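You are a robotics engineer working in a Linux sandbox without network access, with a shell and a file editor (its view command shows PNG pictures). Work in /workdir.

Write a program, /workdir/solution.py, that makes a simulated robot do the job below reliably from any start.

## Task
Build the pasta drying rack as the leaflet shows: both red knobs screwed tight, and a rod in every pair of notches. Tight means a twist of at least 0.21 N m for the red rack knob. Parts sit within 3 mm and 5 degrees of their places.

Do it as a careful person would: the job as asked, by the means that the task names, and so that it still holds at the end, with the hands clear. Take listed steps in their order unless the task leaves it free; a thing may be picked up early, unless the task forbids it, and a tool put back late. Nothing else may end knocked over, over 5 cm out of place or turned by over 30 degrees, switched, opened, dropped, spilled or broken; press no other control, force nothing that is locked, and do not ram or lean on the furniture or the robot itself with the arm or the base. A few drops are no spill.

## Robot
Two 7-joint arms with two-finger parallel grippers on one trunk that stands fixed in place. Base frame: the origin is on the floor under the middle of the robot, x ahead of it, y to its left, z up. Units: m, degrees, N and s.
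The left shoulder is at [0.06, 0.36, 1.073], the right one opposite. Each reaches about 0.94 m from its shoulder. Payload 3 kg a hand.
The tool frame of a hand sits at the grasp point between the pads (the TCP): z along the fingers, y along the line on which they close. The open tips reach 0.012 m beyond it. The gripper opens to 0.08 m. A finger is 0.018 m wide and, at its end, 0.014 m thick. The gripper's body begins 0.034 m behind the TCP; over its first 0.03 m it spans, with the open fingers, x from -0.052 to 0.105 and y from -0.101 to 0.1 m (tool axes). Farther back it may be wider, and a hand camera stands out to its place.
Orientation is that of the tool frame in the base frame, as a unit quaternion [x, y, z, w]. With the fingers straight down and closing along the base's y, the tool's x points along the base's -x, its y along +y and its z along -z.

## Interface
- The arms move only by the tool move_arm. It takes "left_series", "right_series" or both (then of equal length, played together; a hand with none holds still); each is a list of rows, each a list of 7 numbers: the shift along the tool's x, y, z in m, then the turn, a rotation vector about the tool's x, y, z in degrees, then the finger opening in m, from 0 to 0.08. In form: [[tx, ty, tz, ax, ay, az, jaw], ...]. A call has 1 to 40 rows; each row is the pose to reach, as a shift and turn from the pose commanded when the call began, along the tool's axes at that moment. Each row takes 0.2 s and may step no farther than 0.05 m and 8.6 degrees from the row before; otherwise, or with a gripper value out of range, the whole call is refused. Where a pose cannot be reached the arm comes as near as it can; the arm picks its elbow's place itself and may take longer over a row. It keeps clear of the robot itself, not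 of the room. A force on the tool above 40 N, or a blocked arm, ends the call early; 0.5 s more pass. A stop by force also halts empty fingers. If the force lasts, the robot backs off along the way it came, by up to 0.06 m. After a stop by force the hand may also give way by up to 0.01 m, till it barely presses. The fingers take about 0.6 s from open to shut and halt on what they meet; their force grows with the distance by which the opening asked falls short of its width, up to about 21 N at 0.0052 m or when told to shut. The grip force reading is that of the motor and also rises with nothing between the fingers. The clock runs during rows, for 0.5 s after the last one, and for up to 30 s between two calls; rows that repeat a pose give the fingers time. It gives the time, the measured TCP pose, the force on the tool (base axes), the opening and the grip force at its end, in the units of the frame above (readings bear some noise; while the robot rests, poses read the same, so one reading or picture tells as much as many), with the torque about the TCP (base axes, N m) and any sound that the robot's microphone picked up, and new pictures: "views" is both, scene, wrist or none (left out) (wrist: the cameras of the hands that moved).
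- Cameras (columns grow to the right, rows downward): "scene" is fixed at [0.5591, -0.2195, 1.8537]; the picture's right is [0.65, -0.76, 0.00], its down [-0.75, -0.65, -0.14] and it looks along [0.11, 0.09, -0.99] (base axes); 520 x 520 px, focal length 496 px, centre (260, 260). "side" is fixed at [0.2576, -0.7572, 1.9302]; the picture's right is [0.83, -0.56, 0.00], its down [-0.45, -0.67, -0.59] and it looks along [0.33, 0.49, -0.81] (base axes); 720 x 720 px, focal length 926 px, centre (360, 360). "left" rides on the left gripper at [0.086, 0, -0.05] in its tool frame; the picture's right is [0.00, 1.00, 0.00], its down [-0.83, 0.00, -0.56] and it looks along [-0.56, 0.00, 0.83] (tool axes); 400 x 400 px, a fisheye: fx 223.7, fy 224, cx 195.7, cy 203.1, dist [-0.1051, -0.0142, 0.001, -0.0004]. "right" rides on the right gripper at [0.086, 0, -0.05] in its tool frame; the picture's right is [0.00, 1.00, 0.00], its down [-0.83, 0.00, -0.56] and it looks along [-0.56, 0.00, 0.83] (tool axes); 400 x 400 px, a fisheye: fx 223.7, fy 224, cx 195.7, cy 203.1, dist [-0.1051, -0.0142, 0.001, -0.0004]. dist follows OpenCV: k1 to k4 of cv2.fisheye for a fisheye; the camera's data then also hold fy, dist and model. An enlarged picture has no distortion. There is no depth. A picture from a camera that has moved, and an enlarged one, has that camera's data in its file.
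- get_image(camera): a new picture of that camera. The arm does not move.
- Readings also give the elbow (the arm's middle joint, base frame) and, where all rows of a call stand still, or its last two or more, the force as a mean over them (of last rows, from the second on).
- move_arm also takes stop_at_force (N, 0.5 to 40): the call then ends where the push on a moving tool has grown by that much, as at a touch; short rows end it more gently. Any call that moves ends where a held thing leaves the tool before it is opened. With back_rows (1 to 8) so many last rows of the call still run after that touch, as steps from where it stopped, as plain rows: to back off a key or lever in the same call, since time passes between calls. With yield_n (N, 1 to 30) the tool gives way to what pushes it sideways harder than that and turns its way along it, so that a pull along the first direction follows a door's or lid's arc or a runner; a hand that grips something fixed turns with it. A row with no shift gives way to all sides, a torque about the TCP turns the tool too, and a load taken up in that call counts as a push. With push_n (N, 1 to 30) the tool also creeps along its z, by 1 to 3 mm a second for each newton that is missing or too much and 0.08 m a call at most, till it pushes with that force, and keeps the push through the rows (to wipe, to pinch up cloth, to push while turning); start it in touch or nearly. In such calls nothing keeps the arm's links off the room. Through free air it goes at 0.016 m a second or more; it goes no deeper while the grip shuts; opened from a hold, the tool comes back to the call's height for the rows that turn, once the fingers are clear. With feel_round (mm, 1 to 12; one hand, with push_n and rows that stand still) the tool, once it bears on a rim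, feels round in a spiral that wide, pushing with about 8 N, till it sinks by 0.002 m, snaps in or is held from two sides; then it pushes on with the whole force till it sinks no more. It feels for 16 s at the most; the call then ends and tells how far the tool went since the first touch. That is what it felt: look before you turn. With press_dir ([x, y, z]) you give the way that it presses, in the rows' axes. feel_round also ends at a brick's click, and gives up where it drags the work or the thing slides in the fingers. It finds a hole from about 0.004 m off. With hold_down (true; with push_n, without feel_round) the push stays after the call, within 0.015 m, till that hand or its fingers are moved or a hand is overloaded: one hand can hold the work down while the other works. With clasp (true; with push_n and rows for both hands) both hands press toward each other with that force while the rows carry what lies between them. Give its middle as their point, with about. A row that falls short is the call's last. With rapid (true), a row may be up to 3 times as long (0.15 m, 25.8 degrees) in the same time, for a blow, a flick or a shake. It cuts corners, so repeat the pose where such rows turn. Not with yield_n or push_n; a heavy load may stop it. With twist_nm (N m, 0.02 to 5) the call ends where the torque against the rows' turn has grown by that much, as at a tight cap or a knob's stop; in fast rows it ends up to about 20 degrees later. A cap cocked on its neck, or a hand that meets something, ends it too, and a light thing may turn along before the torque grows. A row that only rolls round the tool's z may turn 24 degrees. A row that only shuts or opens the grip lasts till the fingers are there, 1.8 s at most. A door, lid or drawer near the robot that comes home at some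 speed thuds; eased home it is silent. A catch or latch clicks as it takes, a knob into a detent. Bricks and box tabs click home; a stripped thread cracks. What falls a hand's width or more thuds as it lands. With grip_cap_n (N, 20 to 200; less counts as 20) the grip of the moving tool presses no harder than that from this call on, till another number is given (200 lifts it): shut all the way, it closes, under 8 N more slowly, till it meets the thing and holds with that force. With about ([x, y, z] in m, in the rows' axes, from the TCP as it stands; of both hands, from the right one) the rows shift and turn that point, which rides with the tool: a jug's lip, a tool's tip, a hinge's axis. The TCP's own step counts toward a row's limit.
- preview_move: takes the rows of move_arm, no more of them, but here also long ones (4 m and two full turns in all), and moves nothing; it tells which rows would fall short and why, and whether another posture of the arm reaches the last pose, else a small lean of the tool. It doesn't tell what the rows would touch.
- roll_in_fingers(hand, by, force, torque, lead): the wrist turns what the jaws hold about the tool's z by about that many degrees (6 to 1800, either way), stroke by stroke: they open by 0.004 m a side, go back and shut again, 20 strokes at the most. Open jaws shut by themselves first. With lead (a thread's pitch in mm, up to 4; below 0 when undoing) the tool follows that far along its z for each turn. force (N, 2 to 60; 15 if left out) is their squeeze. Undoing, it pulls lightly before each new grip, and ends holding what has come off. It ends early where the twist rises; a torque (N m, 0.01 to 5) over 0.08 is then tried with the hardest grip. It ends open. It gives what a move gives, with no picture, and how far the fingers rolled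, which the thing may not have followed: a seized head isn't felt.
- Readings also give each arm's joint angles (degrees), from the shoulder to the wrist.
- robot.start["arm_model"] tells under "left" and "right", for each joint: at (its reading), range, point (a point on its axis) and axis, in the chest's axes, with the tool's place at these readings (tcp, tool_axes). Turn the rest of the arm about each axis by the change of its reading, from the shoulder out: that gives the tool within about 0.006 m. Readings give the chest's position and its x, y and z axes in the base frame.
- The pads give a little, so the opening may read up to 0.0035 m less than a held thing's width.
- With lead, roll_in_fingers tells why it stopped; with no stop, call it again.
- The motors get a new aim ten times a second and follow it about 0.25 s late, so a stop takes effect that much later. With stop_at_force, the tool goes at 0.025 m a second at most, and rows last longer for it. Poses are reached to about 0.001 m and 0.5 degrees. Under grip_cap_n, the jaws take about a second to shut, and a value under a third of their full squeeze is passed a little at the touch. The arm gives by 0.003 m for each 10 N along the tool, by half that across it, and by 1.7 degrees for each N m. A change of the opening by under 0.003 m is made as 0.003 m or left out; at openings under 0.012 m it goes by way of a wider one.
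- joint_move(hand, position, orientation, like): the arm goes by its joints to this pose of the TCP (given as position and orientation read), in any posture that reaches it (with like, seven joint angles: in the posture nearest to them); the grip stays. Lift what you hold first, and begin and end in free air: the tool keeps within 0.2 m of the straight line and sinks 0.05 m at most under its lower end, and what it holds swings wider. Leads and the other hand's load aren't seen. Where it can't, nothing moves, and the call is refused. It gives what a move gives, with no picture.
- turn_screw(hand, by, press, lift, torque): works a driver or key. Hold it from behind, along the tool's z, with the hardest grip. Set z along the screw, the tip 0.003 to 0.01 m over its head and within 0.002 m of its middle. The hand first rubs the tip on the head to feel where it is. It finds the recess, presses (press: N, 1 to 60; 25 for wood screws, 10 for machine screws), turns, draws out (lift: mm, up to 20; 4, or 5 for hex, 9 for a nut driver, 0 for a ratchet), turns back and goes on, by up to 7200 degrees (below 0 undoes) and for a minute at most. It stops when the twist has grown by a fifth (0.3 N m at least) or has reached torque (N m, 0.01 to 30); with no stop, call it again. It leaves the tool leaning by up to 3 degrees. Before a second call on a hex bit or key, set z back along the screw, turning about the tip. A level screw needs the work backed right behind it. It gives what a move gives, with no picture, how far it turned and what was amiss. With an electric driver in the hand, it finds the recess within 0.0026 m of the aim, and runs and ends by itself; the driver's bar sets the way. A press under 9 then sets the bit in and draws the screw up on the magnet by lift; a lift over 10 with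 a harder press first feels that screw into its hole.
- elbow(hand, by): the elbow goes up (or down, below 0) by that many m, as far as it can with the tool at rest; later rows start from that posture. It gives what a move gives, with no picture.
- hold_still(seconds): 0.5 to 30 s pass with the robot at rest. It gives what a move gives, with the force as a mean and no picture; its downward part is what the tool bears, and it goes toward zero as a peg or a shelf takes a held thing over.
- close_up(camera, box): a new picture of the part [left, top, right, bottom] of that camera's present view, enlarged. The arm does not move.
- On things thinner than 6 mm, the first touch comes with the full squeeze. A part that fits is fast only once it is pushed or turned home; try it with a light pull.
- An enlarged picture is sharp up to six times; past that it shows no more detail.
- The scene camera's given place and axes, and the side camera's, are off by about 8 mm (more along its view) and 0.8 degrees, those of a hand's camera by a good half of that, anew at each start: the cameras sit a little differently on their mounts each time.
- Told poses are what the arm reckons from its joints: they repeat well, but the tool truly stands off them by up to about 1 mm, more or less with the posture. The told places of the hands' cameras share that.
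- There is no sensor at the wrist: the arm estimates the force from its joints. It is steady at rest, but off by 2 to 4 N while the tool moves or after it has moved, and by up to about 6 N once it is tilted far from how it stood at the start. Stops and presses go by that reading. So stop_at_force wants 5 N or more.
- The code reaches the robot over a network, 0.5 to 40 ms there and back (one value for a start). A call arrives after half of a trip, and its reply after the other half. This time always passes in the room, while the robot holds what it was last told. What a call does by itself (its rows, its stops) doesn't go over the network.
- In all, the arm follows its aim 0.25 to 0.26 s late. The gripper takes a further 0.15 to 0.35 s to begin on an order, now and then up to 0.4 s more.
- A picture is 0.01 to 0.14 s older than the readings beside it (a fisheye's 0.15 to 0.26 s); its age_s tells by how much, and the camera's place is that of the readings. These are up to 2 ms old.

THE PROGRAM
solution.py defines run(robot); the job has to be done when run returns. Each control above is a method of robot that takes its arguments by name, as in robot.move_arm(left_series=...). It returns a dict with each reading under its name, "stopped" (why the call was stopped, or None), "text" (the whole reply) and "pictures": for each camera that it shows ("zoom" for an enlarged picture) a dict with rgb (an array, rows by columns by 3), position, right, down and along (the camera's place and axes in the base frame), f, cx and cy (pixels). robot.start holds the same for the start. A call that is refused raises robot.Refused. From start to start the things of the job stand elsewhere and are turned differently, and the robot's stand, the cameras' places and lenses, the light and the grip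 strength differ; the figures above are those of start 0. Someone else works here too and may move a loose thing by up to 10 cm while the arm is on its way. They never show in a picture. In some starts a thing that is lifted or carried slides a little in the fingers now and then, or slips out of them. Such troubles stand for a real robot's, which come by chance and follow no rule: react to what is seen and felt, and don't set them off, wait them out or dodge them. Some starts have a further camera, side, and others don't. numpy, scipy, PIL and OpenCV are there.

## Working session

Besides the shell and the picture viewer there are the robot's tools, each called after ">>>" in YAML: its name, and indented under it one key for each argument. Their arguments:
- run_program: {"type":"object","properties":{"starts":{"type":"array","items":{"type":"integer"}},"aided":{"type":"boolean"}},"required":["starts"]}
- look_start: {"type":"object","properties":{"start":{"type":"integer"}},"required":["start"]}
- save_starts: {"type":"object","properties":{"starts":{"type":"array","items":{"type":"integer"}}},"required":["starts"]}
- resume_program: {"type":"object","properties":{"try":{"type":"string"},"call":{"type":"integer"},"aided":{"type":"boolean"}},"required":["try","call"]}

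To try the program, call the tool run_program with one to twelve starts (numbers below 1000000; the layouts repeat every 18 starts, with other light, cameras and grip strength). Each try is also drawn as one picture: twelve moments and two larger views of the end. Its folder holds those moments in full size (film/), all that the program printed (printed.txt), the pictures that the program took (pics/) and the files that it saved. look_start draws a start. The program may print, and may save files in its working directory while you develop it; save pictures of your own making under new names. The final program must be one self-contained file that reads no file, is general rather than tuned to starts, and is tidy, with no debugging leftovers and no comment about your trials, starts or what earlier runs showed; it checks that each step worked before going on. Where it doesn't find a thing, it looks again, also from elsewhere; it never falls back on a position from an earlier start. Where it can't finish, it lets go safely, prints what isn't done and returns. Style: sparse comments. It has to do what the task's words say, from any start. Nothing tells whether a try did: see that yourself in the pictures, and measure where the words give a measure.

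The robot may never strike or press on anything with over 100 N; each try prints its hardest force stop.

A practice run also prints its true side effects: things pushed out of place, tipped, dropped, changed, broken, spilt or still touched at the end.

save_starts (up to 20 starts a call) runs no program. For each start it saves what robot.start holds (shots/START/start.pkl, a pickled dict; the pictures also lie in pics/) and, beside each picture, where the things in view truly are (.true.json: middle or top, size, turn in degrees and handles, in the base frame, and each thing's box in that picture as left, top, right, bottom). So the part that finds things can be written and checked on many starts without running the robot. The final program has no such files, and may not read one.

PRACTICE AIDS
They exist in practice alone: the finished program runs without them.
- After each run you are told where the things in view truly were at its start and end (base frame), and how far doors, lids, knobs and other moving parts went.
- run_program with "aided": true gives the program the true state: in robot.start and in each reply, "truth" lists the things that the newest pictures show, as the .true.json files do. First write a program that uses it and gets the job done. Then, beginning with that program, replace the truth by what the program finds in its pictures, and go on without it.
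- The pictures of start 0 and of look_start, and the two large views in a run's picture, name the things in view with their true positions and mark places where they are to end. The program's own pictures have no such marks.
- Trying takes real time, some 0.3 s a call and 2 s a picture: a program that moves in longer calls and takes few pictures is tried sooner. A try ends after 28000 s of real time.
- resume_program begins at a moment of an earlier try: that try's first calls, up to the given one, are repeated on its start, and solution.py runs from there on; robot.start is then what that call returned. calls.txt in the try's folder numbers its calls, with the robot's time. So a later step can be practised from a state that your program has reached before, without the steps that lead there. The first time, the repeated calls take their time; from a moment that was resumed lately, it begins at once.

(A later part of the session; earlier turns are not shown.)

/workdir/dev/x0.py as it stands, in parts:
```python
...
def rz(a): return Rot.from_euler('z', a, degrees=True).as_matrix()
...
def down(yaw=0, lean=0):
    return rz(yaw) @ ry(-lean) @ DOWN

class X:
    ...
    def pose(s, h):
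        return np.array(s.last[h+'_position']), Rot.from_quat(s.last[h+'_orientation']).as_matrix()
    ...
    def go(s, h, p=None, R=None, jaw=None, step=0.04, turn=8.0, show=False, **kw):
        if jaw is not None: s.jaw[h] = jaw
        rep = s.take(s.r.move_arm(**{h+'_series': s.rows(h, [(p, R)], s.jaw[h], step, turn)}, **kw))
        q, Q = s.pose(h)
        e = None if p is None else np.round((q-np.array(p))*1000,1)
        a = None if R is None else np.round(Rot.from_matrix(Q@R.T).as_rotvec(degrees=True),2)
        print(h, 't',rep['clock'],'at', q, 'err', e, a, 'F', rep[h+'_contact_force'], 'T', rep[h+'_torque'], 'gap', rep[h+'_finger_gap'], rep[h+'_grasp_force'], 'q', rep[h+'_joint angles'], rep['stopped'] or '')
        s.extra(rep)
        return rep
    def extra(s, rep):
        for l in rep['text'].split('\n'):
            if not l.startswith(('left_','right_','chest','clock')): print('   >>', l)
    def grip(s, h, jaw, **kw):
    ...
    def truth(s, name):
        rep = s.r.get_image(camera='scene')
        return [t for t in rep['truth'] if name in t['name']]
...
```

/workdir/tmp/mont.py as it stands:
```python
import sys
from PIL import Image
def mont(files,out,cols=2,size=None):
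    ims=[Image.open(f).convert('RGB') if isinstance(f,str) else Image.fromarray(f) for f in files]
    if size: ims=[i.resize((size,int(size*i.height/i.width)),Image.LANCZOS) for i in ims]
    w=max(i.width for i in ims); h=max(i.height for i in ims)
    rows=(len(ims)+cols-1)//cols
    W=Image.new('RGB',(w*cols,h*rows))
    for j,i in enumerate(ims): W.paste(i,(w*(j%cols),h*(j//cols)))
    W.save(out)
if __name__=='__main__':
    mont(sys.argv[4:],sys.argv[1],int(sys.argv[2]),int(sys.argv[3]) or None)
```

>>> run_program:
  starts: [0]
  aided: true

```text
start 0: the program ran to its end; ended at 34 s after 51 calls; force stops 2, the hardest at 40 N; side effects: none; picture: runs/003_start0/film.png
truly, at the start (base frame, m): pasta rack base middle [0.736, -0.028, 0.755], turned 82.0 degrees; pasta rack upright middle [0.837, 0.214, 0.843], turned -94.0 degrees; notched rail middle [0.732, 0.366, 0.765], turned 94.0 degrees; pasta rack upright middle [0.768, 0.219, 0.843], turned -94.0 degrees; notched rail middle [0.757, 0.292, 0.765], turned -94.0 degrees; drying rod middle [0.669, -0.424, 0.76], turned -165.0 degrees; drying rod middle [0.697, -0.416, 0.76], turned 15.0 degrees; drying rod middle [0.727, -0.409, 0.76], turned -165.0 degrees; drying rod middle [0.756, -0.401, 0.76], turned -165.0 degrees; drying rod middle [0.785, -0.393, 0.76], turned -165.0 degrees; drying rod middle [0.814, -0.386, 0.76], turned -165.0 degrees; drying rod middle [0.842, -0.378, 0.76], turned 15.0 degrees; drying rod middle [0.872, -0.37, 0.76], turned -165.0 degrees; red rack knob middle [0.683, 0.143, 0.751], turned 153.0 degrees; red rack knob middle [0.752, 0.152, 0.753], turned -162.0 degrees; pasta rack parts board middle [0.757, 0.28, 0.752], turned -94.0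 degrees
truly, at the end (base frame, m): pasta rack base middle [0.736, -0.028, 0.755], turned 82.0 degrees; pasta rack upright middle [0.837, 0.214, 0.843], turned -94.0 degrees; notched rail middle [0.732, 0.366, 0.765], turned 94.0 degrees; pasta rack upright middle [0.768, 0.219, 0.843], turned -94.0 degrees; notched rail middle [0.757, 0.292, 0.765], turned -94.0 degrees; drying rod middle [0.669, -0.424, 0.76], turned -165.0 degrees; drying rod middle [0.697, -0.416, 0.76], turned 15.0 degrees; drying rod middle [0.727, -0.409, 0.76], turned -165.0 degrees; drying rod middle [0.756, -0.401, 0.76], turned -165.0 degrees; drying rod middle [0.785, -0.393, 0.76], turned -165.0 degrees; drying rod middle [0.814, -0.386, 0.76], turned -165.0 degrees; drying rod middle [0.842, -0.378, 0.76], turned 15.0 degrees; drying rod middle [0.872, -0.37, 0.76], turned -165.0 degrees; red rack knob middle [0.683, 0.143, 0.751], turned 153.0 degrees; red rack knob middle [0.752, 0.152, 0.753], turned -162.0 degrees; pasta rack parts board middle [0.757, 0.28, 0.752], turned -94.0 degrees
8 0.0 q [24.3, 64.8, 9.9, 56.8, -10.2, 59.3, 25.8] 
   >> left joints allow a turn about the tool's z of: [250.0, -100.0]
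left t 31.0 at [ 0.7358 -0.0285  0.7824] err [-0.2 -0.5 12.4] None F [-0.2, 1.9, -0.9] T [-0.2, -0.03, 0.17] gap 0.08 0.0 q [24.5, 66.9, 9.6, 55.4, -10.3, 58.5, 25.9] stopped in row 1 (left hand): the force on the tool changed by as much as was asked; the commanded pose now lies on the row's line, as far along as the tool got
   >> left joints allow a turn about the tool's z of: [250.0, -100.0]
   >> stopped in row 1 (left hand): the force on the tool changed by as much as was asked; the commanded pose now lies on the row's line, as far along as the tool got
left t 31.9 at [ 0.7335 -0.0284  0.7828] err [57.7  0.1  0.4] None F [1.3, 0.9, -0.2] T [-0.07, -0.04, 0.16] gap 0.08 0.1 q [24.6, 65.8, 9.4, 57.7, -10.6, 57.0, 26.2] stopped in row 2 (left hand): the force on the tool passed its limit at 40 N (the readings are from after the stop); the commanded pose is now the measured one
   >> left joints allow a turn about the tool's z of: [250.0, -100.0]
   >> stops so far: 1, the hardest at 40 N
   >> stopped in row 2 (left hand): the force on the tool passed its limit at 40 N (the readings are from after the stop); the commanded pose is now the measured one
[{'name': 'pasta rack base', 'centre': [0.736, -0.028, 0.755], 'size': [0.24, 0.14, 0.03], 'yaw': 82.0, 'tilt': 0, 'foot_top_z': [0.74, 0.77]}]
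left t 33.2 at [ 0.7349 -0.0319  0.7825] err [ 1.4 -3.5 -0.3] [-3.000e-02  1.500e-01  3.204e+01] F [-1.4, 0.0, 1.2] T [0.04, -0.13, 0.19] gap 0.08 0.1 q [24.2, 67.0, 10.6, 55.6, -11.6, 58.0, 18.6] stopped in row 4 (left hand): the force on the tool passed its limit at 40 N (the readings are from after the stop); the commanded pose is now the measured one
   >> left joints allow a turn about the tool's z of: [240.0, -110.0]
   >> stops so far: 2, the hardest at 40 N
   >> stopped in row 4 (left hand): the force on the tool passed its limit at 40 N (the readings are from after the stop); the commanded pose is now the measured one
[{'name': 'pasta rack base', 'centre': [0.736, -0.028, 0.755], 'size': [0.24, 0.14, 0.03], 'yaw': 82.0, 'tilt': 0, 'foot_top_z': [0.74, 0.77]}]
left t 34.2 at [ 0.7356 -0.0311  0.8316] err [ 0.7  0.8 -0.9] None F [-0.4, 0.4, -0.3] T [-0.11, -0.05, 0.05] gap 0.08 0.0 q [23.7, 61.4, 11.0, 58.5, -11.2, 60.6, 18.5] 
   >> left joints allow a turn about the tool's z of: [240.0, -110.0]
   >> stops so far: 2, the hardest at 40 N
```

```bash
cd /workdir; ls runs/003_start0; grep -v 'joints allow' runs/003_start0/printed.txt | cut -c1-260 | head -20
```

```text
calls.txt
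film
film.png
log.pkl
pics
printed.txt
solution.py
right t 1.6 at [ 0.4503 -0.4501  1.06  ] err [ 0.3 -0.1  0. ] None F [0.8, 0.7, -0.5] T [-0.05, 0.06, 0.08] gap 0.08 0.0 q [-3.5, -25.3, -9.1, 146.0, -4.3, 59.1, -9.6] 
left t 3.4 at [ 6.5940e-01 -2.0000e-04  1.0599e+00] err [-0.6 -0.2 -0.1] None F [-0.4, -0.6, 0.2] T [-0.04, 0.06, 0.12] gap 0.08 0.1 q [22.8, 28.4, 10.7, 80.9, -5.4, 71.2, 33.9] 
left t 4.9 at [ 0.7004 -0.0307  0.9498] err [ 0.4 -0.7 -0.2] [0. 0. 0.] F [0.8, 0.7, -0.2] T [-0.19, -0.01, 0.05] gap 0.08 0.1 q [25.0, 44.3, 9.4, 70.8, -7.2, 65.4, 34.8] 
left t 6.8 at [ 0.7202 -0.029   0.9501] err [0.2 1.  0.1] [ 0.15  0.06 -0.28] F [0.2, 1.9, -0.1] T [-0.27, -0.06, 0.18] gap 0.08 0.0 q [20.8, 49.5, 16.1, 62.8, -13.0, 69.5, -9.2] 
left t 8.7 at [ 0.7197 -0.0501  0.9507] err [-0.3 -0.1  0.7] [ 0.   -0.16  0.32] F [0.3, 1.0, 0.5] T [-0.3, -0.07, 0.2] gap 0.08 0.0 q [19.5, 53.5, 22.3, 57.2, -18.8, 72.2, -50.6] 
left t 10.6 at [ 0.6998 -0.0302  0.9494] err [-0.2 -0.2 -0.6] [-0.02 -0.26 -0.23] F [-0.3, 0.0, -0.9] T [0.01, -0.13, 0.12] gap 0.08 0.0 q [11.7, 47.7, 29.9, 70.6, -23.6, 67.4, -92.9] 
left t 12.5 at [ 0.6806 -0.0298  0.9502] err [0.6 0.2 0.2] [-0.11  0.11  0.23] F [0.0, 1.1, -0.4] T [-0.07, -0.07, 0.19] gap 0.08 0.1 q [6.0, 46.4, 37.5, 76.5, -28.6, 66.6, -133.6] 
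left t 14.0 at [ 0.6994 -0.0302  0.9299] err [-0.6 -0.2 -0.1] [-0.27  0.09 -0.31] F [1.0, -0.2, -0.5] T [-0.06, -0.03, 0.2] gap 0.08 0.1 q [11.2, 38.3, 25.1, 94.8, -56.8, 34.5, -108.2] 
left t 17.2 at [ 0.7204 -0.0497  0.8801] err [0.4 0.3 0.1] [0.08 0.24 0.4 ] F [0.6, 0.9, 0.2] T [-0.23, 0.06, 0.16] gap 0.08 0.1 q [19.1, 58.5, 22.3, 59.0, -20.6, 66.3, -49.7] 
left t 20.3 at [ 0.7204 -0.03    0.8807] err [0.4 0.  0.7] [ 0.23  0.   -0.11] F [-0.7, -0.1, -1.3] T [-0.09, -0.13, 0.18] gap 0.08 0.1 q [25.8, 53.2, 7.6, 65.3, -7.1, 62.0, 33.6] 
left t 21.8 at [ 0.7199 -0.03    0.9187] err [-0.1  0.  -1.3] [-0.25  0.04  0.06] F [0.7, -0.2, -0.7] T [-0.1, -0.11, 0.07] gap 0.08 0.0 q [32.7, 39.5, -1.4, 90.3, -23.6, 30.7, 50.3] 
left t 23.8 at [ 0.6992 -0.0302  0.9506] err [-0.8 -0.2  0.6] [ 0.15 -0.06 -0.18] F [-1.9, -0.2, -1.0] T [-0.09, -0.4, 0.03] gap 0.08 0.1 q [31.0, 43.7, 0.7, 71.2, -0.8, 65.1, 76.6] 
left t 25.5 at [6.997e-01 3.000e-04 9.502e-01] err [-0.3  0.3  0.2] [ 0.16 -0.01  0.18] F [0.2, 0.3, 1.3] T [-0.12, 0.0, 0.13] gap 0.08 0.1 q [33.4, 40.4, -5.6, 77.1, 4.0, 62.7, 107.5] 
left t 28.3 at [ 0.7371 -0.0279  0.8005] err [1.1 0.1 0.5] [ 0.02 -0.1  -0.23] F [0.1, 0.8, 0.2] T [-0.15, -0.14, 0.13] gap 0.08 0.1 q [27.1, 58.4, 4.9, 70.6, -13.4, 43.0, 38.3] 
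left t 29.2 at [ 0.7356 -0.028   0.7998] err [-0.4  0.  -0.2] [-0.1   0.24 -0.02] F [-1.0, -0.1, 0.9] T [-0.05, -0.1, 0.09] gap 0.08 0.0 q [24.3, 64.8, 9.9, 56.8, -10.2, 59.3, 25.8] 
left t 31.0 at [ 0.7358 -0.0285  0.7824] err [-0.2 -0.5 12.4] None F [-0.2, 1.9, -0.9] T [-0.2, -0.03, 0.17] gap 0.08 0.0 q [24.5, 66.9, 9.6, 55.4, -10.3, 58.5, 25.9] stopped in row 1 (left hand): the force on the tool changed by as much as was asked; the comm
   >> stopped in row 1 (left hand): the force on the tool changed by as much as was asked; the commanded pose now lies on the row's line, as far along as the tool got
left t 31.9 at [ 0.7335 -0.0284  0.7828] err [57.7  0.1  0.4] None F [1.3, 0.9, -0.2] T [-0.07, -0.04, 0.16] gap 0.08 0.1 q [24.6, 65.8, 9.4, 57.7, -10.6, 57.0, 26.2] stopped in row 2 (left hand): the force on the tool passed its limit at 40 N (the readings ar
   >> stops so far: 1, the hardest at 40 N
   >> stopped in row 2 (left hand): the force on the tool passed its limit at 40 N (the readings are from after the stop); the commanded pose is now the measured one
```

```bash
cd /workdir; python3 -c "
import pickle,sys
sys.path.insert(0,'tmp')
from mont import mont
L=pickle.load(open('runs/003_start0/log.pkl','rb'))
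mont([l['pic']['rgb'] for l in L if l['tag']=='hand'],'tmp/a.png',2,600)
mont([l['pic']['rgb'] for l in L if l['tag']=='wide'],'tmp/b.png',4)
print([ (round(l['pic']['f']),round(l['pic']['cx']),round(l['pic']['cy'])) for l in L if l['tag']=='wide'][:2])
"
```

```text
[(215, 188, 208), (215, 188, 208)]
```

View /workdir/tmp/a.png

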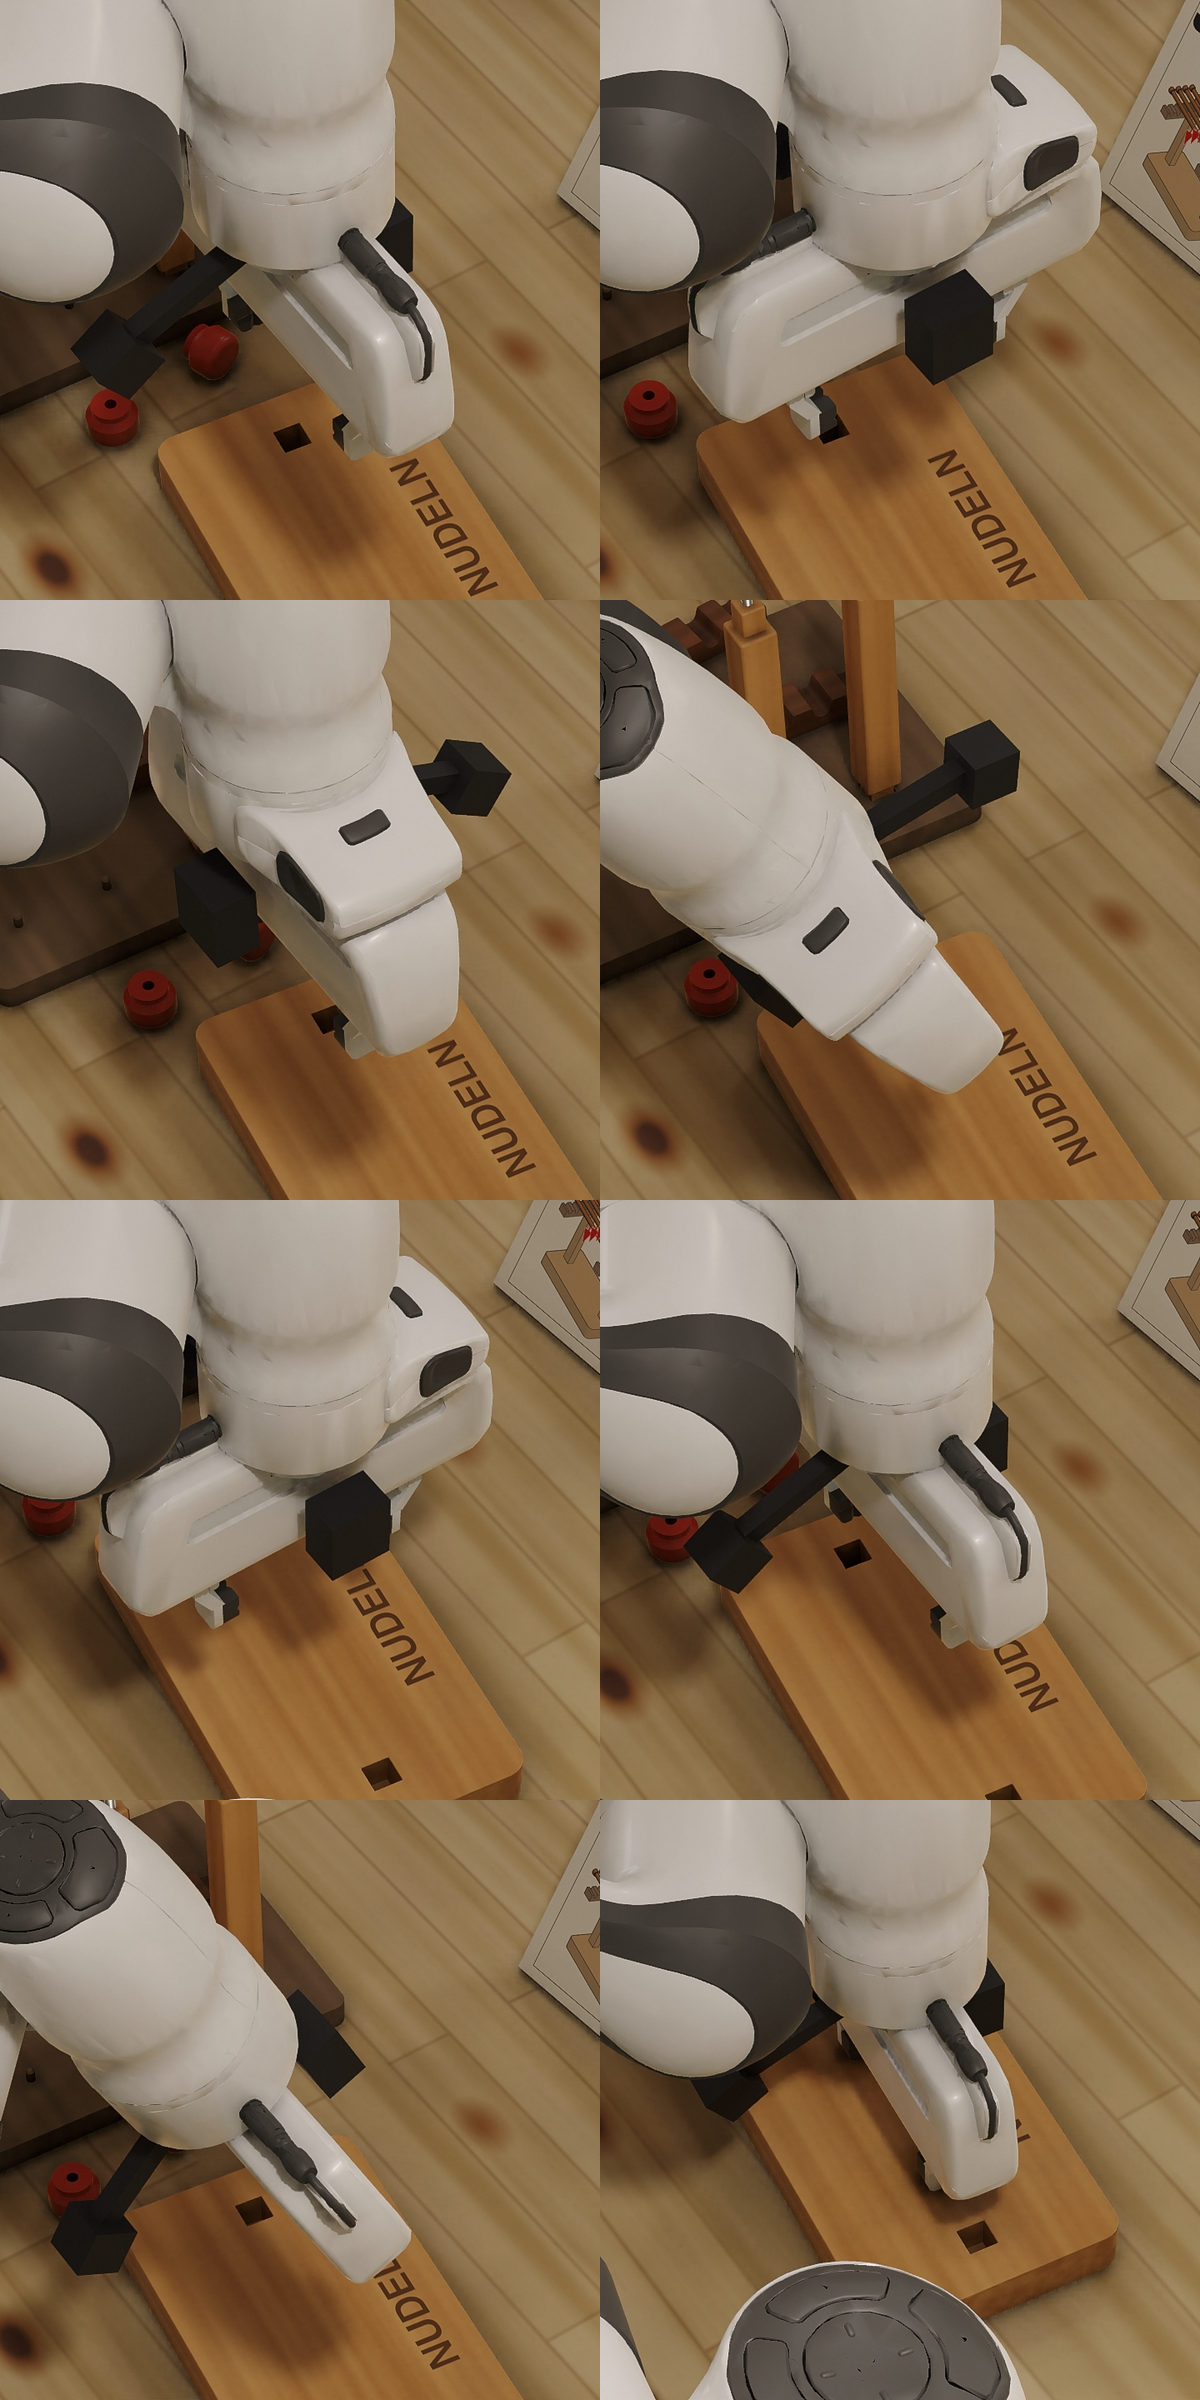

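View /workdir/tmp/b.png

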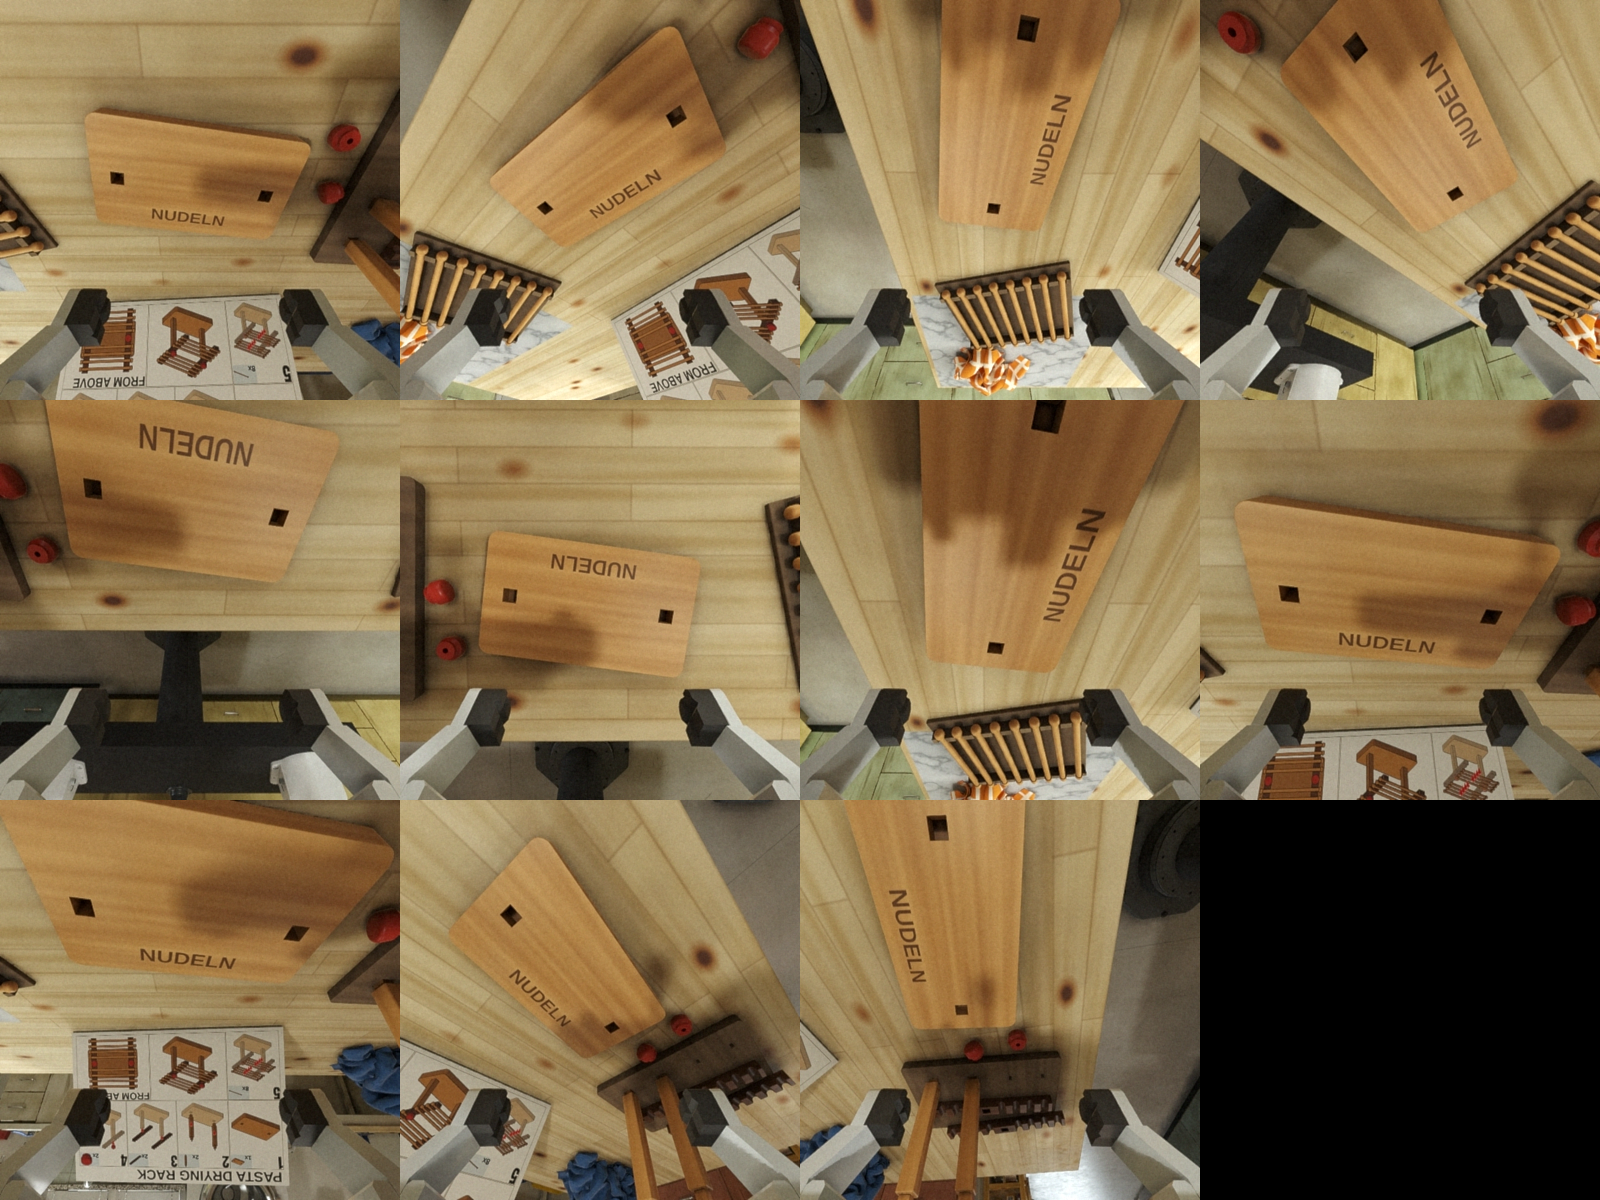

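```bash
cd /workdir; sed -i "s/if not l.startswith(('left_','right_','chest','clock'))/if not l.startswith(('left_','right_','chest','clock','left joints','right joints','stopped','stops so'))/; s/rep\['stopped'\] or ''/(rep['stopped'] or '')[:90]/" dev/x0.py; cat > dev/e2.py <<'EOF'
def run(robot):
    x = X(robot)
    B = np.array([0.736,-0.028,0.77])
    x.go('right',[0.45,-0.45,1.06])
    x.go('left',[0.62,-0.02,1.0])
    x.go('left',[0.635,-0.015,0.80],down(-8))
    x.go('left',[0.635,-0.015,0.762])
    x.go('left',[0.635+0.045,-0.015-0.0063,0.762],stop_at_force=15)
    r=robot.hold_still(seconds=1); print(r['left_contact_force'])
    print(x.truth('base'))
    p,R=x.pose('left')
    x.go('left',p+[-0.02,0,0])
    x.go('left',p+[-0.02,0,0.1])
EOF
cat dev/x0.py dev/e2.py > solution.py
```

```text
(no output)
```

>>> run_program:
  starts: [0]
  aided: true

```text
start 0: the program ran to its end; ended at 12 s after 9 calls; force stops 0; side effects: none; picture: runs/004_start0/film.png
truly, at the start (base frame, m): pasta rack base middle [0.736, -0.028, 0.755], turned 82.0 degrees; pasta rack upright middle [0.837, 0.214, 0.843], turned -94.0 degrees; notched rail middle [0.732, 0.366, 0.765], turned 94.0 degrees; pasta rack upright middle [0.768, 0.219, 0.843], turned -94.0 degrees; notched rail middle [0.757, 0.292, 0.765], turned -94.0 degrees; drying rod middle [0.669, -0.424, 0.76], turned -165.0 degrees; drying rod middle [0.697, -0.416, 0.76], turned 15.0 degrees; drying rod middle [0.727, -0.409, 0.76], turned -165.0 degrees; drying rod middle [0.756, -0.401, 0.76], turned -165.0 degrees; drying rod middle [0.785, -0.393, 0.76], turned -165.0 degrees; drying rod middle [0.814, -0.386, 0.76], turned -165.0 degrees; drying rod middle [0.842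, -0.378, 0.76], turned 15.0 degrees; drying rod middle [0.872, -0.37, 0.76], turned -165.0 degrees; red rack knob middle [0.683, 0.143, 0.751], turned 153.0 degrees; red rack knob middle [0.752, 0.152, 0.753], turned -162.0 degrees; pasta rack parts board middle [0.757, 0.28, 0.752], turned -94.0 degrees
truly, at the end (base frame, m): pasta rack base middle [0.758, -0.031, 0.755], turned 82.0 degrees; pasta rack upright middle [0.837, 0.214, 0.843], turned -94.0 degrees; notched rail middle [0.732, 0.366, 0.765], turned 94.0 degrees; pasta rack upright middle [0.768, 0.219, 0.843], turned -94.0 degrees; notched rail middle [0.757, 0.292, 0.765], turned -94.0 degrees; drying rod middle [0.669, -0.424, 0.76], turned -165.0 degrees; drying rod middle [0.697, -0.416, 0.76], turned 15.0 degrees; drying rod middle [0.727, -0.409, 0.76], turned -165.0 degrees; drying rod middle [0.756, -0.401, 0.76], turned -165.0 degrees; drying rod middle [0.785, -0.393, 0.76], turned -165.0 degrees; drying rod middle [0.814, -0.386, 0.76], turned -165.0 degrees; drying rod middle [0.842, -0.378, 0.76], turned 15.0 degrees; drying rod middle [0.872, -0.37, 0.76], turned -165.0 degrees; red rack knob middle [0.683, 0.143, 0.751], turned 153.0 degrees; red rack knob middle [0.752, 0.152, 0.753], turned -162.0 degrees; pasta rack parts board middle [0.757, 0.28, 0.752], turned -94.0 degrees
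right t 1.6 at [ 0.4492 -0.45    1.0597] err [-0.8  0.  -0.3] None F [0.7, 0.6, -0.4] T [-0.02, 0.07, 0.07] gap 0.08 0.0 q [-3.5, -25.5, -9.1, 146.2, -4.4, 59.1, -9.6] 
left t 3.3 at [ 0.6204 -0.0202  1.0002] err [ 0.4 -0.2  0.2] None F [0.1, -0.8, 0.3] T [0.06, 0.08, 0.14] gap 0.08 0.1 q [24.5, 26.6, 11.5, 92.7, -6.0, 61.4, 37.8] 
left t 5.1 at [ 0.6346 -0.0156  0.8009] err [-0.4 -0.6  0.9] [-0.21  0.24 -0.26] F [0.6, 0.7, -0.4] T [-0.19, -0.01, 0.09] gap 0.08 0.1 q [24.4, 45.4, 10.0, 93.2, -10.1, 42.4, 30.7] 
left t 6.0 at [ 0.6347 -0.0153  0.761 ] err [-0.3 -0.3 -1. ] None F [-0.8, 0.3, -0.2] T [-0.06, -0.15, 0.14] gap 0.08 0.0 q [25.2, 49.9, 9.0, 91.7, -10.9, 39.2, 31.3] 
left t 8.3 at [ 0.6785 -0.0209  0.7632] err [-1.5  0.4  1.2] None F [-6.5, 1.6, 3.3] T [-0.24, -0.23, 0.23] gap 0.08 0.1 q [24.8, 56.3, 8.7, 78.8, -10.2, 45.6, 28.7] 
[-4.8, 0.6, 2.7]
[{'name': 'pasta rack base', 'centre': [0.758, -0.031, 0.755], 'size': [0.24, 0.14, 0.03], 'yaw': 82.0, 'tilt': 0, 'foot_top_z': [0.74, 0.77]}]
left t 10.7 at [ 0.661  -0.02    0.7618] err [ 2.5  0.9 -1.4] None F [-0.1, 0.3, -1.4] T [-0.08, -0.13, 0.14] gap 0.08 0.0 q [25.2, 53.6, 8.7, 84.2, -10.4, 42.8, 29.9] 
left t 11.9 at [ 0.6582 -0.0211  0.8638] err [-0.3 -0.2  0.6] None F [1.2, -0.1, -0.3] T [-0.04, 0.06, 0.19] gap 0.08 0.1 q [24.3, 42.6, 10.1, 87.5, -8.8, 50.6, 29.2]
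```

```bash
cd /workdir; cat > dev/e3.py <<'EOF'
def run(robot):
    x = X(robot)
    B = np.array([0.736,-0.028,0.77])
    x.go('right',[0.45,-0.45,1.06])
    x.go('left',[0.62,-0.02,1.0])
    u=rz(-8)@np.array([1.,0,0]); v=rz(-8)@np.array([0,1.,0])
    x.go('left',B+0.10*u+[0,0,0.08],down(-188,-25))
    p=B+0.10*u+[0,0,-0.008]
    x.go('left',p)
    x.go('left',p-0.085*u,step=0.01)
    print(x.truth('base'))
    B=B-0.062*u
    x.go('left',B+0.1*u+[0,0,0.02])
    p=B+0.10*u+0.075*v+[0,0,-0.008]
    x.go('left',p,jaw=0.0)
    x.go('left',p-0.09*u,step=0.01)
    print(x.truth('base'))
    p,R=x.pose('left')
    x.go('left',p+0.02*u+[0,0,0.1])
EOF
cat dev/x0.py dev/e3.py > solution.py
```

```text
(no output)
```

>>> run_program:
  starts: [0]
  aided: true

```text
start 0: the program ran to its end; ended at 18 s after 11 calls; force stops 3, the hardest at 48 N; side effects: none; picture: runs/005_start0/film.png
truly, at the start (base frame, m): pasta rack base middle [0.736, -0.028, 0.755], turned 82.0 degrees; pasta rack upright middle [0.837, 0.214, 0.843], turned -94.0 degrees; notched rail middle [0.732, 0.366, 0.765], turned 94.0 degrees; pasta rack upright middle [0.768, 0.219, 0.843], turned -94.0 degrees; notched rail middle [0.757, 0.292, 0.765], turned -94.0 degrees; drying rod middle [0.669, -0.424, 0.76], turned -165.0 degrees; drying rod middle [0.697, -0.416, 0.76], turned 15.0 degrees; drying rod middle [0.727, -0.409, 0.76], turned -165.0 degrees; drying rod middle [0.756, -0.401, 0.76], turned -165.0 degrees; drying rod middle [0.785, -0.393, 0.76], turned -165.0 degrees; drying rod middle [0.814, -0.386, 0.76], turned -165.0 degrees; drying rod middle [0.842, -0.378, 0.76], turned 15.0 degrees; drying rod middle [0.872, -0.37, 0.76], turned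 -165.0 degrees; red rack knob middle [0.683, 0.143, 0.751], turned 153.0 degrees; red rack knob middle [0.752, 0.152, 0.753], turned -162.0 degrees; pasta rack parts board middle [0.757, 0.28, 0.752], turned -94.0 degrees
truly, at the end (base frame, m): pasta rack base middle [0.733, 0.077, 0.755], turned 74.0 degrees; pasta rack upright middle [0.847, 0.271, 0.843], turned -91.0 degrees; notched rail middle [0.735, 0.401, 0.765], turned 97.0 degrees; pasta rack upright middle [0.777, 0.272, 0.843], turned -91.0 degrees; notched rail middle [0.763, 0.328, 0.765], turned -91.0 degrees; drying rod middle [0.669, -0.424, 0.76], turned -165.0 degrees; drying rod middle [0.697, -0.416, 0.76], turned 15.0 degrees; drying rod middle [0.727, -0.409, 0.76], turned -165.0 degrees; drying rod middle [0.756, -0.401, 0.76], turned -165.0 degrees; drying rod middle [0.785, -0.393, 0.76], turned -165.0 degrees; drying rod middle [0.814, -0.386, 0.76], turned -165.0 degrees; drying rod middle [0.842, -0.378, 0.76], turned 15.0 degrees; drying rod middle [0.872, -0.37, 0.76], turned -165.0 degrees; red rack knob middle [0.666, 0.149, 0.751], turned 146.0 degrees; red rack knob middle [0.77, 0.203, 0.753], turned 165.0 degrees; pasta rack parts board middle [0.763, 0.317, 0.752], turned -91.0 degrees
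right t 1.6 at [ 0.4492 -0.45    1.0597] err [-0.8  0.  -0.3] None F [0.7, 0.6, -0.4] T [-0.02, 0.07, 0.07] gap 0.08 0.0 q [-3.5, -25.5, -9.1, 146.2, -4.4, 59.1, -9.6] 
left t 3.3 at [ 0.6204 -0.0202  1.0002] err [ 0.4 -0.2  0.2] None F [0.1, -0.8, 0.3] T [0.06, 0.08, 0.14] gap 0.08 0.1 q [24.5, 26.6, 11.5, 92.7, -6.0, 61.4, 37.8] 
left t 7.4 at [ 0.7721 -0.0369  0.8931] err [-62.9   5.   43.1] [ 10.6   -0.79 -48.79] F [2.5, 0.8, -0.2] T [-0.2, 0.08, 0.13] gap 0.08 0.1 q [68.9, 78.6, -73.1, 69.9, 86.2, 60.2, 118.8] 
   >> left hand out of reach, approached as far as the arm can: row 16 (row 16: joint 7 at its end (1 is at the shoulder); short by 0.005 m and 3.0 degrees)
left t 8.2 at [ 0.7757 -0.0364  0.8865] err [-59.3   5.5 124.5] None F [0.9, 0.1, -0.4] T [-0.23, -0.1, 0.14] gap 0.08 0.1 q [68.4, 81.1, -75.1, 68.6, 88.9, 61.4, 119.1] 
   >> left hand out of reach, approached as far as the arm can: row 1 (row 1: joint 7 at its end (1 is at the shoulder); short by 0.029 m and 0.0 degrees)
left t 11.5 at [ 0.7563 -0.0317  0.7909] err [ 5.4 -1.6 28.9] None F [1.0, 1.1, 1.3] T [-0.27, 0.01, 0.11] gap 0.0798 0.3 q [66.6, 80.6, -61.5, 71.0, 88.5, 50.9, 114.4] stopped in row 13 (left hand): the force on the tool passed its limit at 47 N (the reading
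[{'name': 'pasta rack base', 'centre': [0.734, -0.028, 0.755], 'size': [0.24, 0.14, 0.03], 'yaw': 82.0, 'tilt': 0, 'foot_top_z': [0.74, 0.77]}]
left t 12.8 at [ 0.7726 -0.0332  0.791 ] err [-1.   0.1  1. ] None F [-3.7, 1.5, 5.6] T [-0.17, 0.26, -0.03] gap 0.08 0.0 q [63.2, 82.5, -61.8, 65.1, 86.8, 51.6, 116.8] 
left t 14.1 at [0.7821 0.0183 0.7863] err [ -2.  -22.7  24.3] None F [3.6, 1.9, 2.6] T [-0.07, 0.12, 0.07] gap 0.0029 1.7 q [61.3, 79.9, -59.9, 70.6, 90.0, 51.3, 108.2] stopped in row 3 (left hand): the force on the tool passed its limit at 48 N (the readings
left t 16.6 at [0.718  0.0495 0.7869] err [23.1 -4.  24.9] None F [5.7, 1.5, 4.0] T [-0.3, -0.01, 0.12] gap 0.0083 0.1 q [71.9, 71.6, -58.7, 92.5, 96.6, 47.2, 95.5] stopped in row 10 (left hand): the force on the tool passed its limit at 44 N (the reading
[{'name': 'pasta rack base', 'centre': [0.733, 0.077, 0.755], 'size': [0.24, 0.14, 0.03], 'yaw': 74.0, 'tilt': 0, 'foot_top_z': [0.74, 0.77]}]
left t 17.8 at [0.7373 0.0454 0.8858] err [-0.5 -1.3 -1.1] None F [1.1, -0.1, 0.4] T [-0.16, -0.12, 0.2] gap 0.0 0.1 q [73.4, 66.1, -66.4, 91.8, 88.2, 54.2, 101.7]
```

```bash
cd /workdir; cat > tmp/t1.py <<'EOF'
import pickle,numpy as np,cv2
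from scipy.spatial.transform import Rotation as Rot
from scipy.optimize import least_squares
np.set_printoptions(precision=3,suppress=True,linewidth=150)
L=pickle.load(open('runs/003_start0/log.pkl','rb'))
W=[l for l in L if l['tag']=='wide']
for l in W:
    p,R=l['poses']['left']; c=l['pic']
    M=np.array([c['right'],c['down'],c['along']]).T
    print(1000*R.T@(c['position']-p), Rot.from_matrix(R.T@M).as_euler('zyx',degrees=True))
# ortho features
def ortho(c,z,x0=0.56,y0=-0.25,n=(400,500),s=0.001):
    X,Y=np.meshgrid(x0+s*np.arange(n[0]),y0+s*np.arange(n[1]),indexing='ij')
    P=np.stack([X,Y,np.full_like(X,z)],-1)
    M=np.array([c['right'],c['down'],c['along']])
    v=(P-c['position'])@M.T
    u=(c['cx']-.5+c['f']*v[...,0]/v[...,2]).astype('f4'); w=(c['cy']-.5+c['f']*v[...,1]/v[...,2]).astype('f4')
    u[v[...,2]<=0]=-9
    return cv2.remap(c['rgb'],u,w,cv2.INTER_LINEAR),u,w
import sys; sys.path.insert(0,'tmp')
from mont import mont
mont([ortho(l['pic'],0.77)[0] for l in W[:6]],'tmp/a.png',3)
EOF
python3 tmp/t1.py
```

```text
[ 86.2   1.5 -50.7] [ 90.062 -34.146   0.069]
[ 86.9     0.827 -50.772] [ 89.912 -34.213   0.052]
[ 86.897   0.934 -50.298] [ 90.239 -34.216   0.182]
[ 87.617  -0.669 -51.046] [ 89.864 -34.322  -0.021]
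[ 85.903  -1.154 -51.175] [ 89.984 -34.207  -0.02 ]
[ 86.643  -1.054 -50.766] [ 89.938 -34.346   0.028]
[ 87.37    0.403 -50.477] [ 90.112 -34.198   0.15 ]
[ 86.102   1.031 -50.796] [ 90.063 -34.192   0.122]
[ 85.985   1.265 -51.055] [ 90.025 -34.17    0.035]
[ 85.076   0.56  -50.722] [ 89.788 -34.21   -0.182]
[ 84.885  -0.086 -51.039] [ 90.163 -34.068   0.057]
```

View /workdir/tmp/a.png

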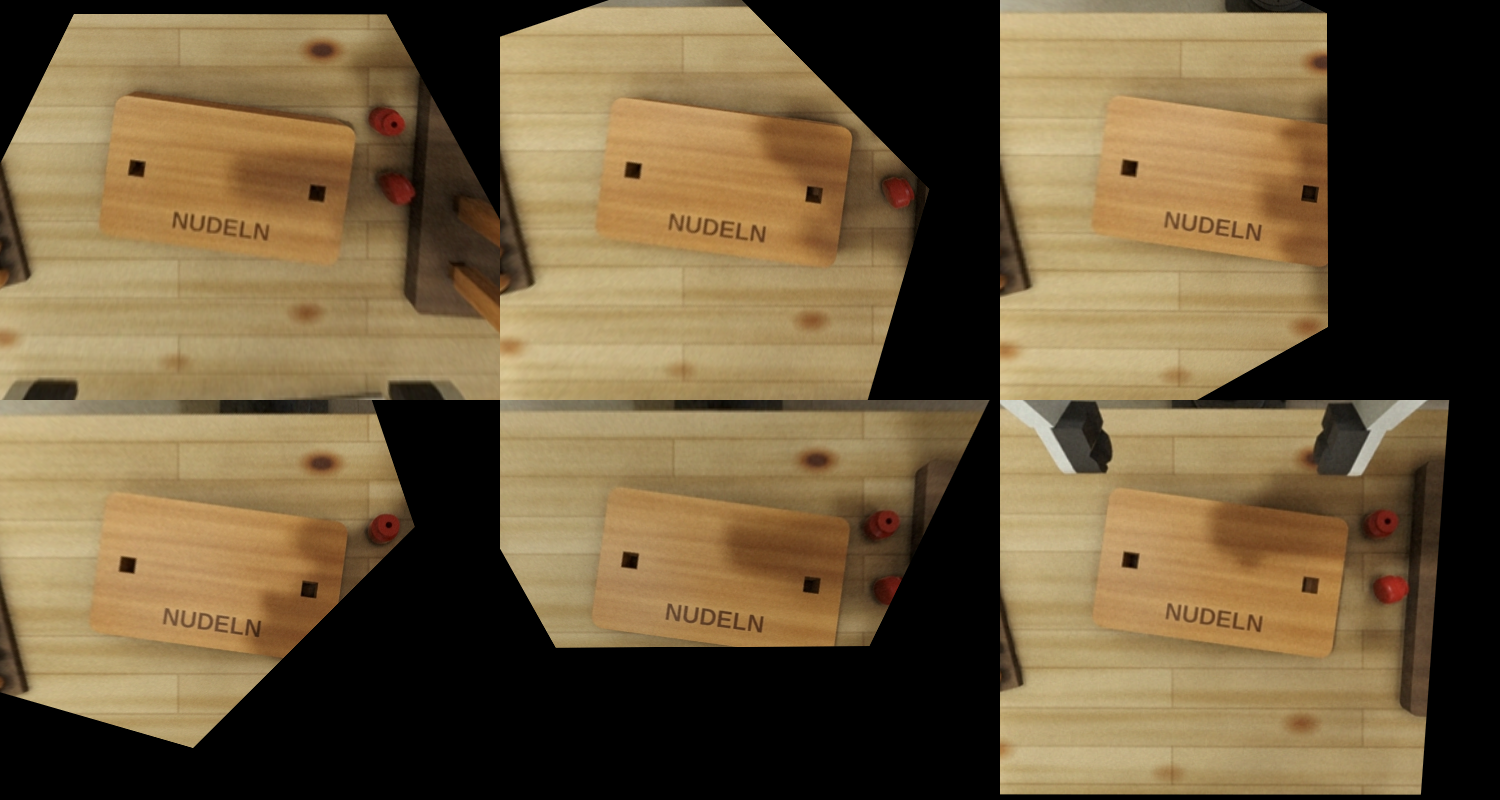

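```bash
cd /workdir; cat > tmp/t2.py <<'EOF'
import pickle,numpy as np,cv2,sys
from scipy.spatial.transform import Rotation as Rot
from scipy.optimize import least_squares
np.set_printoptions(precision=3,suppress=True,linewidth=150)
L=pickle.load(open('runs/003_start0/log.pkl','rb'))
W=[l for l in L if l['tag']=='wide']
def proj(c,pos,M,P):
    v=(P-pos)@M
    return np.stack([c['cx']-.5+c['f']*v[...,0]/v[...,2],c['cy']-.5+c['f']*v[...,1]/v[...,2]],-1)
def cam(l,d,mode):
    c=l['pic']; M=np.array([c['right'],c['down'],c['along']]).T; pos=c['position']
    if mode:
        p,R=l['poses']['left']; pos=p+R@[0.086,0,-0.0507]; M=R@Rot.from_euler('zyx',[90,-34.2,0],degrees=True).as_matrix()
    return pos+M@d[:3], M@Rot.from_rotvec(d[3:6]).as_matrix()
def model(g):
    a,h,lx,ly=g
    P=[];T=[]
    for s in(-1,1):
        for t in np.linspace(-.005,.005,5):
            for k in(-1,1):
                P+=[[s*a+k*h,t,0],[s*a+t,k*h,0]];T+=[[0,1,0],[1,0,0]]
    for k in(-1,1):
        for t in np.linspace(-.1,.1,15): P.append([t,k*ly,0]);T.append([1,0,0])
        for t in np.linspace(-.05,.05,8): P.append([k*lx,t,0]);T.append([0,1,0])
    return np.array(P),np.array(T,float)
def world(x):
    P,T=model(x[10:14]); R=Rot.from_euler('z',x[9]).as_matrix()
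    return P@R.T+x[6:9],T@R.T
for mode in (0,1):
  x=np.r_[np.zeros(6),0.736,-0.028,0.77,np.radians(82),0.091,0.0075,0.12,0.07]
  for it,rng in enumerate([8,8,6,4,3,2,2]):
    obs=[]
    P,T=world(x)
    for l in W:
        c=l['pic'];pos,M=cam(l,x[:6],mode)
        u=proj(c,pos,M,P);t=proj(c,pos,M,P+1e-4*T)-u;t/=np.linalg.norm(t,axis=1)[:,None];n=t[:,::-1]*[1,-1]
        s=np.arange(-rng-1,rng+1.01,.25)
        im=np.sqrt(c['rgb'].astype('f4')/255)
        pr=0
        for k in(-1,0,1):
            q=(u[:,None]+s[None,:,None]*n[:,None]+k*t[:,None]).astype('f4')
            pr=pr+cv2.remap(im,q[...,0],q[...,1],cv2.INTER_CUBIC,borderMode=cv2.BORDER_REPLICATE)/3
        g=np.linalg.norm(pr[:,8:]-pr[:,:-8],axis=2);ss=s[4:-4]
        k=g.argmax(1);ok=(g.max(1)>.03)&(u>3).all(1)&(u<397).all(1)&(k>0)&(k<len(ss)-1)
        w=np.clip(g-.7*g.max(1)[:,None],0,None)*(abs(ss[None]-ss[k][:,None])<1.6)+1e-12
        off=(w*ss).sum(1)/w.sum(1)
        obs.append((l,ok,u+off[:,None]*n,n))
    def res(x,per=False):
        P,T=world(x);r=[]
        for l,ok,q,n in obs:
            pos,M=cam(l,x[:6],mode); r.append((((proj(l['pic'],pos,M,P)-q)*n).sum(1)*np.linalg.norm(P-pos,axis=1)/l['pic']['f']*1000)[ok])
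        return r if per else np.concatenate(r+[(x[10:14]-[0.091,0.0075,0.12,0.07])*(1e5 if it<3 else 10)])
    x=least_squares(res,x,loss='cauchy',f_scale=2 if it<3 else .4,x_scale=1e-3).x
  print(mode,x[:3]*1000,np.degrees(x[3:6]),x[6:9]*1000,np.degrees(x[9]),x[10:]*1000)
  print(np.array([np.median(abs(r)) for r in res(x,True)]))
  for l,ok,q,n in obs:
      def r2(d):
          y=x.copy();y[6:8]+=d[:2];y[9]+=d[2];P,T=world(y);pos,M=cam(l,x[:6],mode)
          return ((proj(l['pic'],pos,M,P)-q)*n).sum(1)[ok]
      s=least_squares(r2,np.zeros(3),loss='cauchy',f_scale=.3,x_scale=1e-3); print('   ',s.x*[1000,1000,57.3],np.median(abs(s.fun)).round(2))
EOF
python3 tmp/t2.py
```

```text
0 [-3.317 -6.296  0.728] [-0.317  0.003  0.006] [736.968 -26.577 767.442] 82.14957156339372 [ 91.13    7.613 121.294  70.795]
[0.441 0.224 0.447 0.235 0.874 0.209 0.19  0.324 0.146 0.18  0.228]
    [-0.375  0.094 -0.021] 0.22
    [ 0.049 -0.041  0.218] 0.11
    [ 0.234 -0.611 -0.206] 0.22
    [ 0.08  -0.124  0.131] 0.16
    [-1.081  0.325  0.055] 0.12
    [ 0.03  -0.077 -0.06 ] 0.14
    [-0.034  0.336  0.027] 0.12
    [ 0.118 -0.686 -0.181] 0.27
    [-0.053  0.144 -0.086] 0.11
    [-0.038  0.027  0.059] 0.13
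    [0.134 0.002 0.003] 0.14
1 [-3.51  -5.686  0.779] [-0.233  0.022  0.072] [736.746 -27.687 768.461] 82.09761823134333 [ 90.737   7.588 120.771  70.432]
[0.205 0.31  0.201 0.23  0.652 0.179 0.203 0.269 0.227 0.29  0.341]
    [-0.056 -0.202  0.008] 0.2
    [0.244 0.257 0.103] 0.1
    [-0.15  -0.156 -0.023] 0.15
    [ 0.023 -0.233  0.044] 0.12
    [-0.74   0.31   0.026] 0.09
    [ 0.258 -0.05  -0.137] 0.09
    [0.042 0.119 0.082] 0.11
    [ 0.194 -0.184 -0.185] 0.21
    [-0.141  0.119 -0.071] 0.16
    [-0.006 -0.673 -0.088] 0.13
    [-0.001  0.563  0.137] 0.17
```

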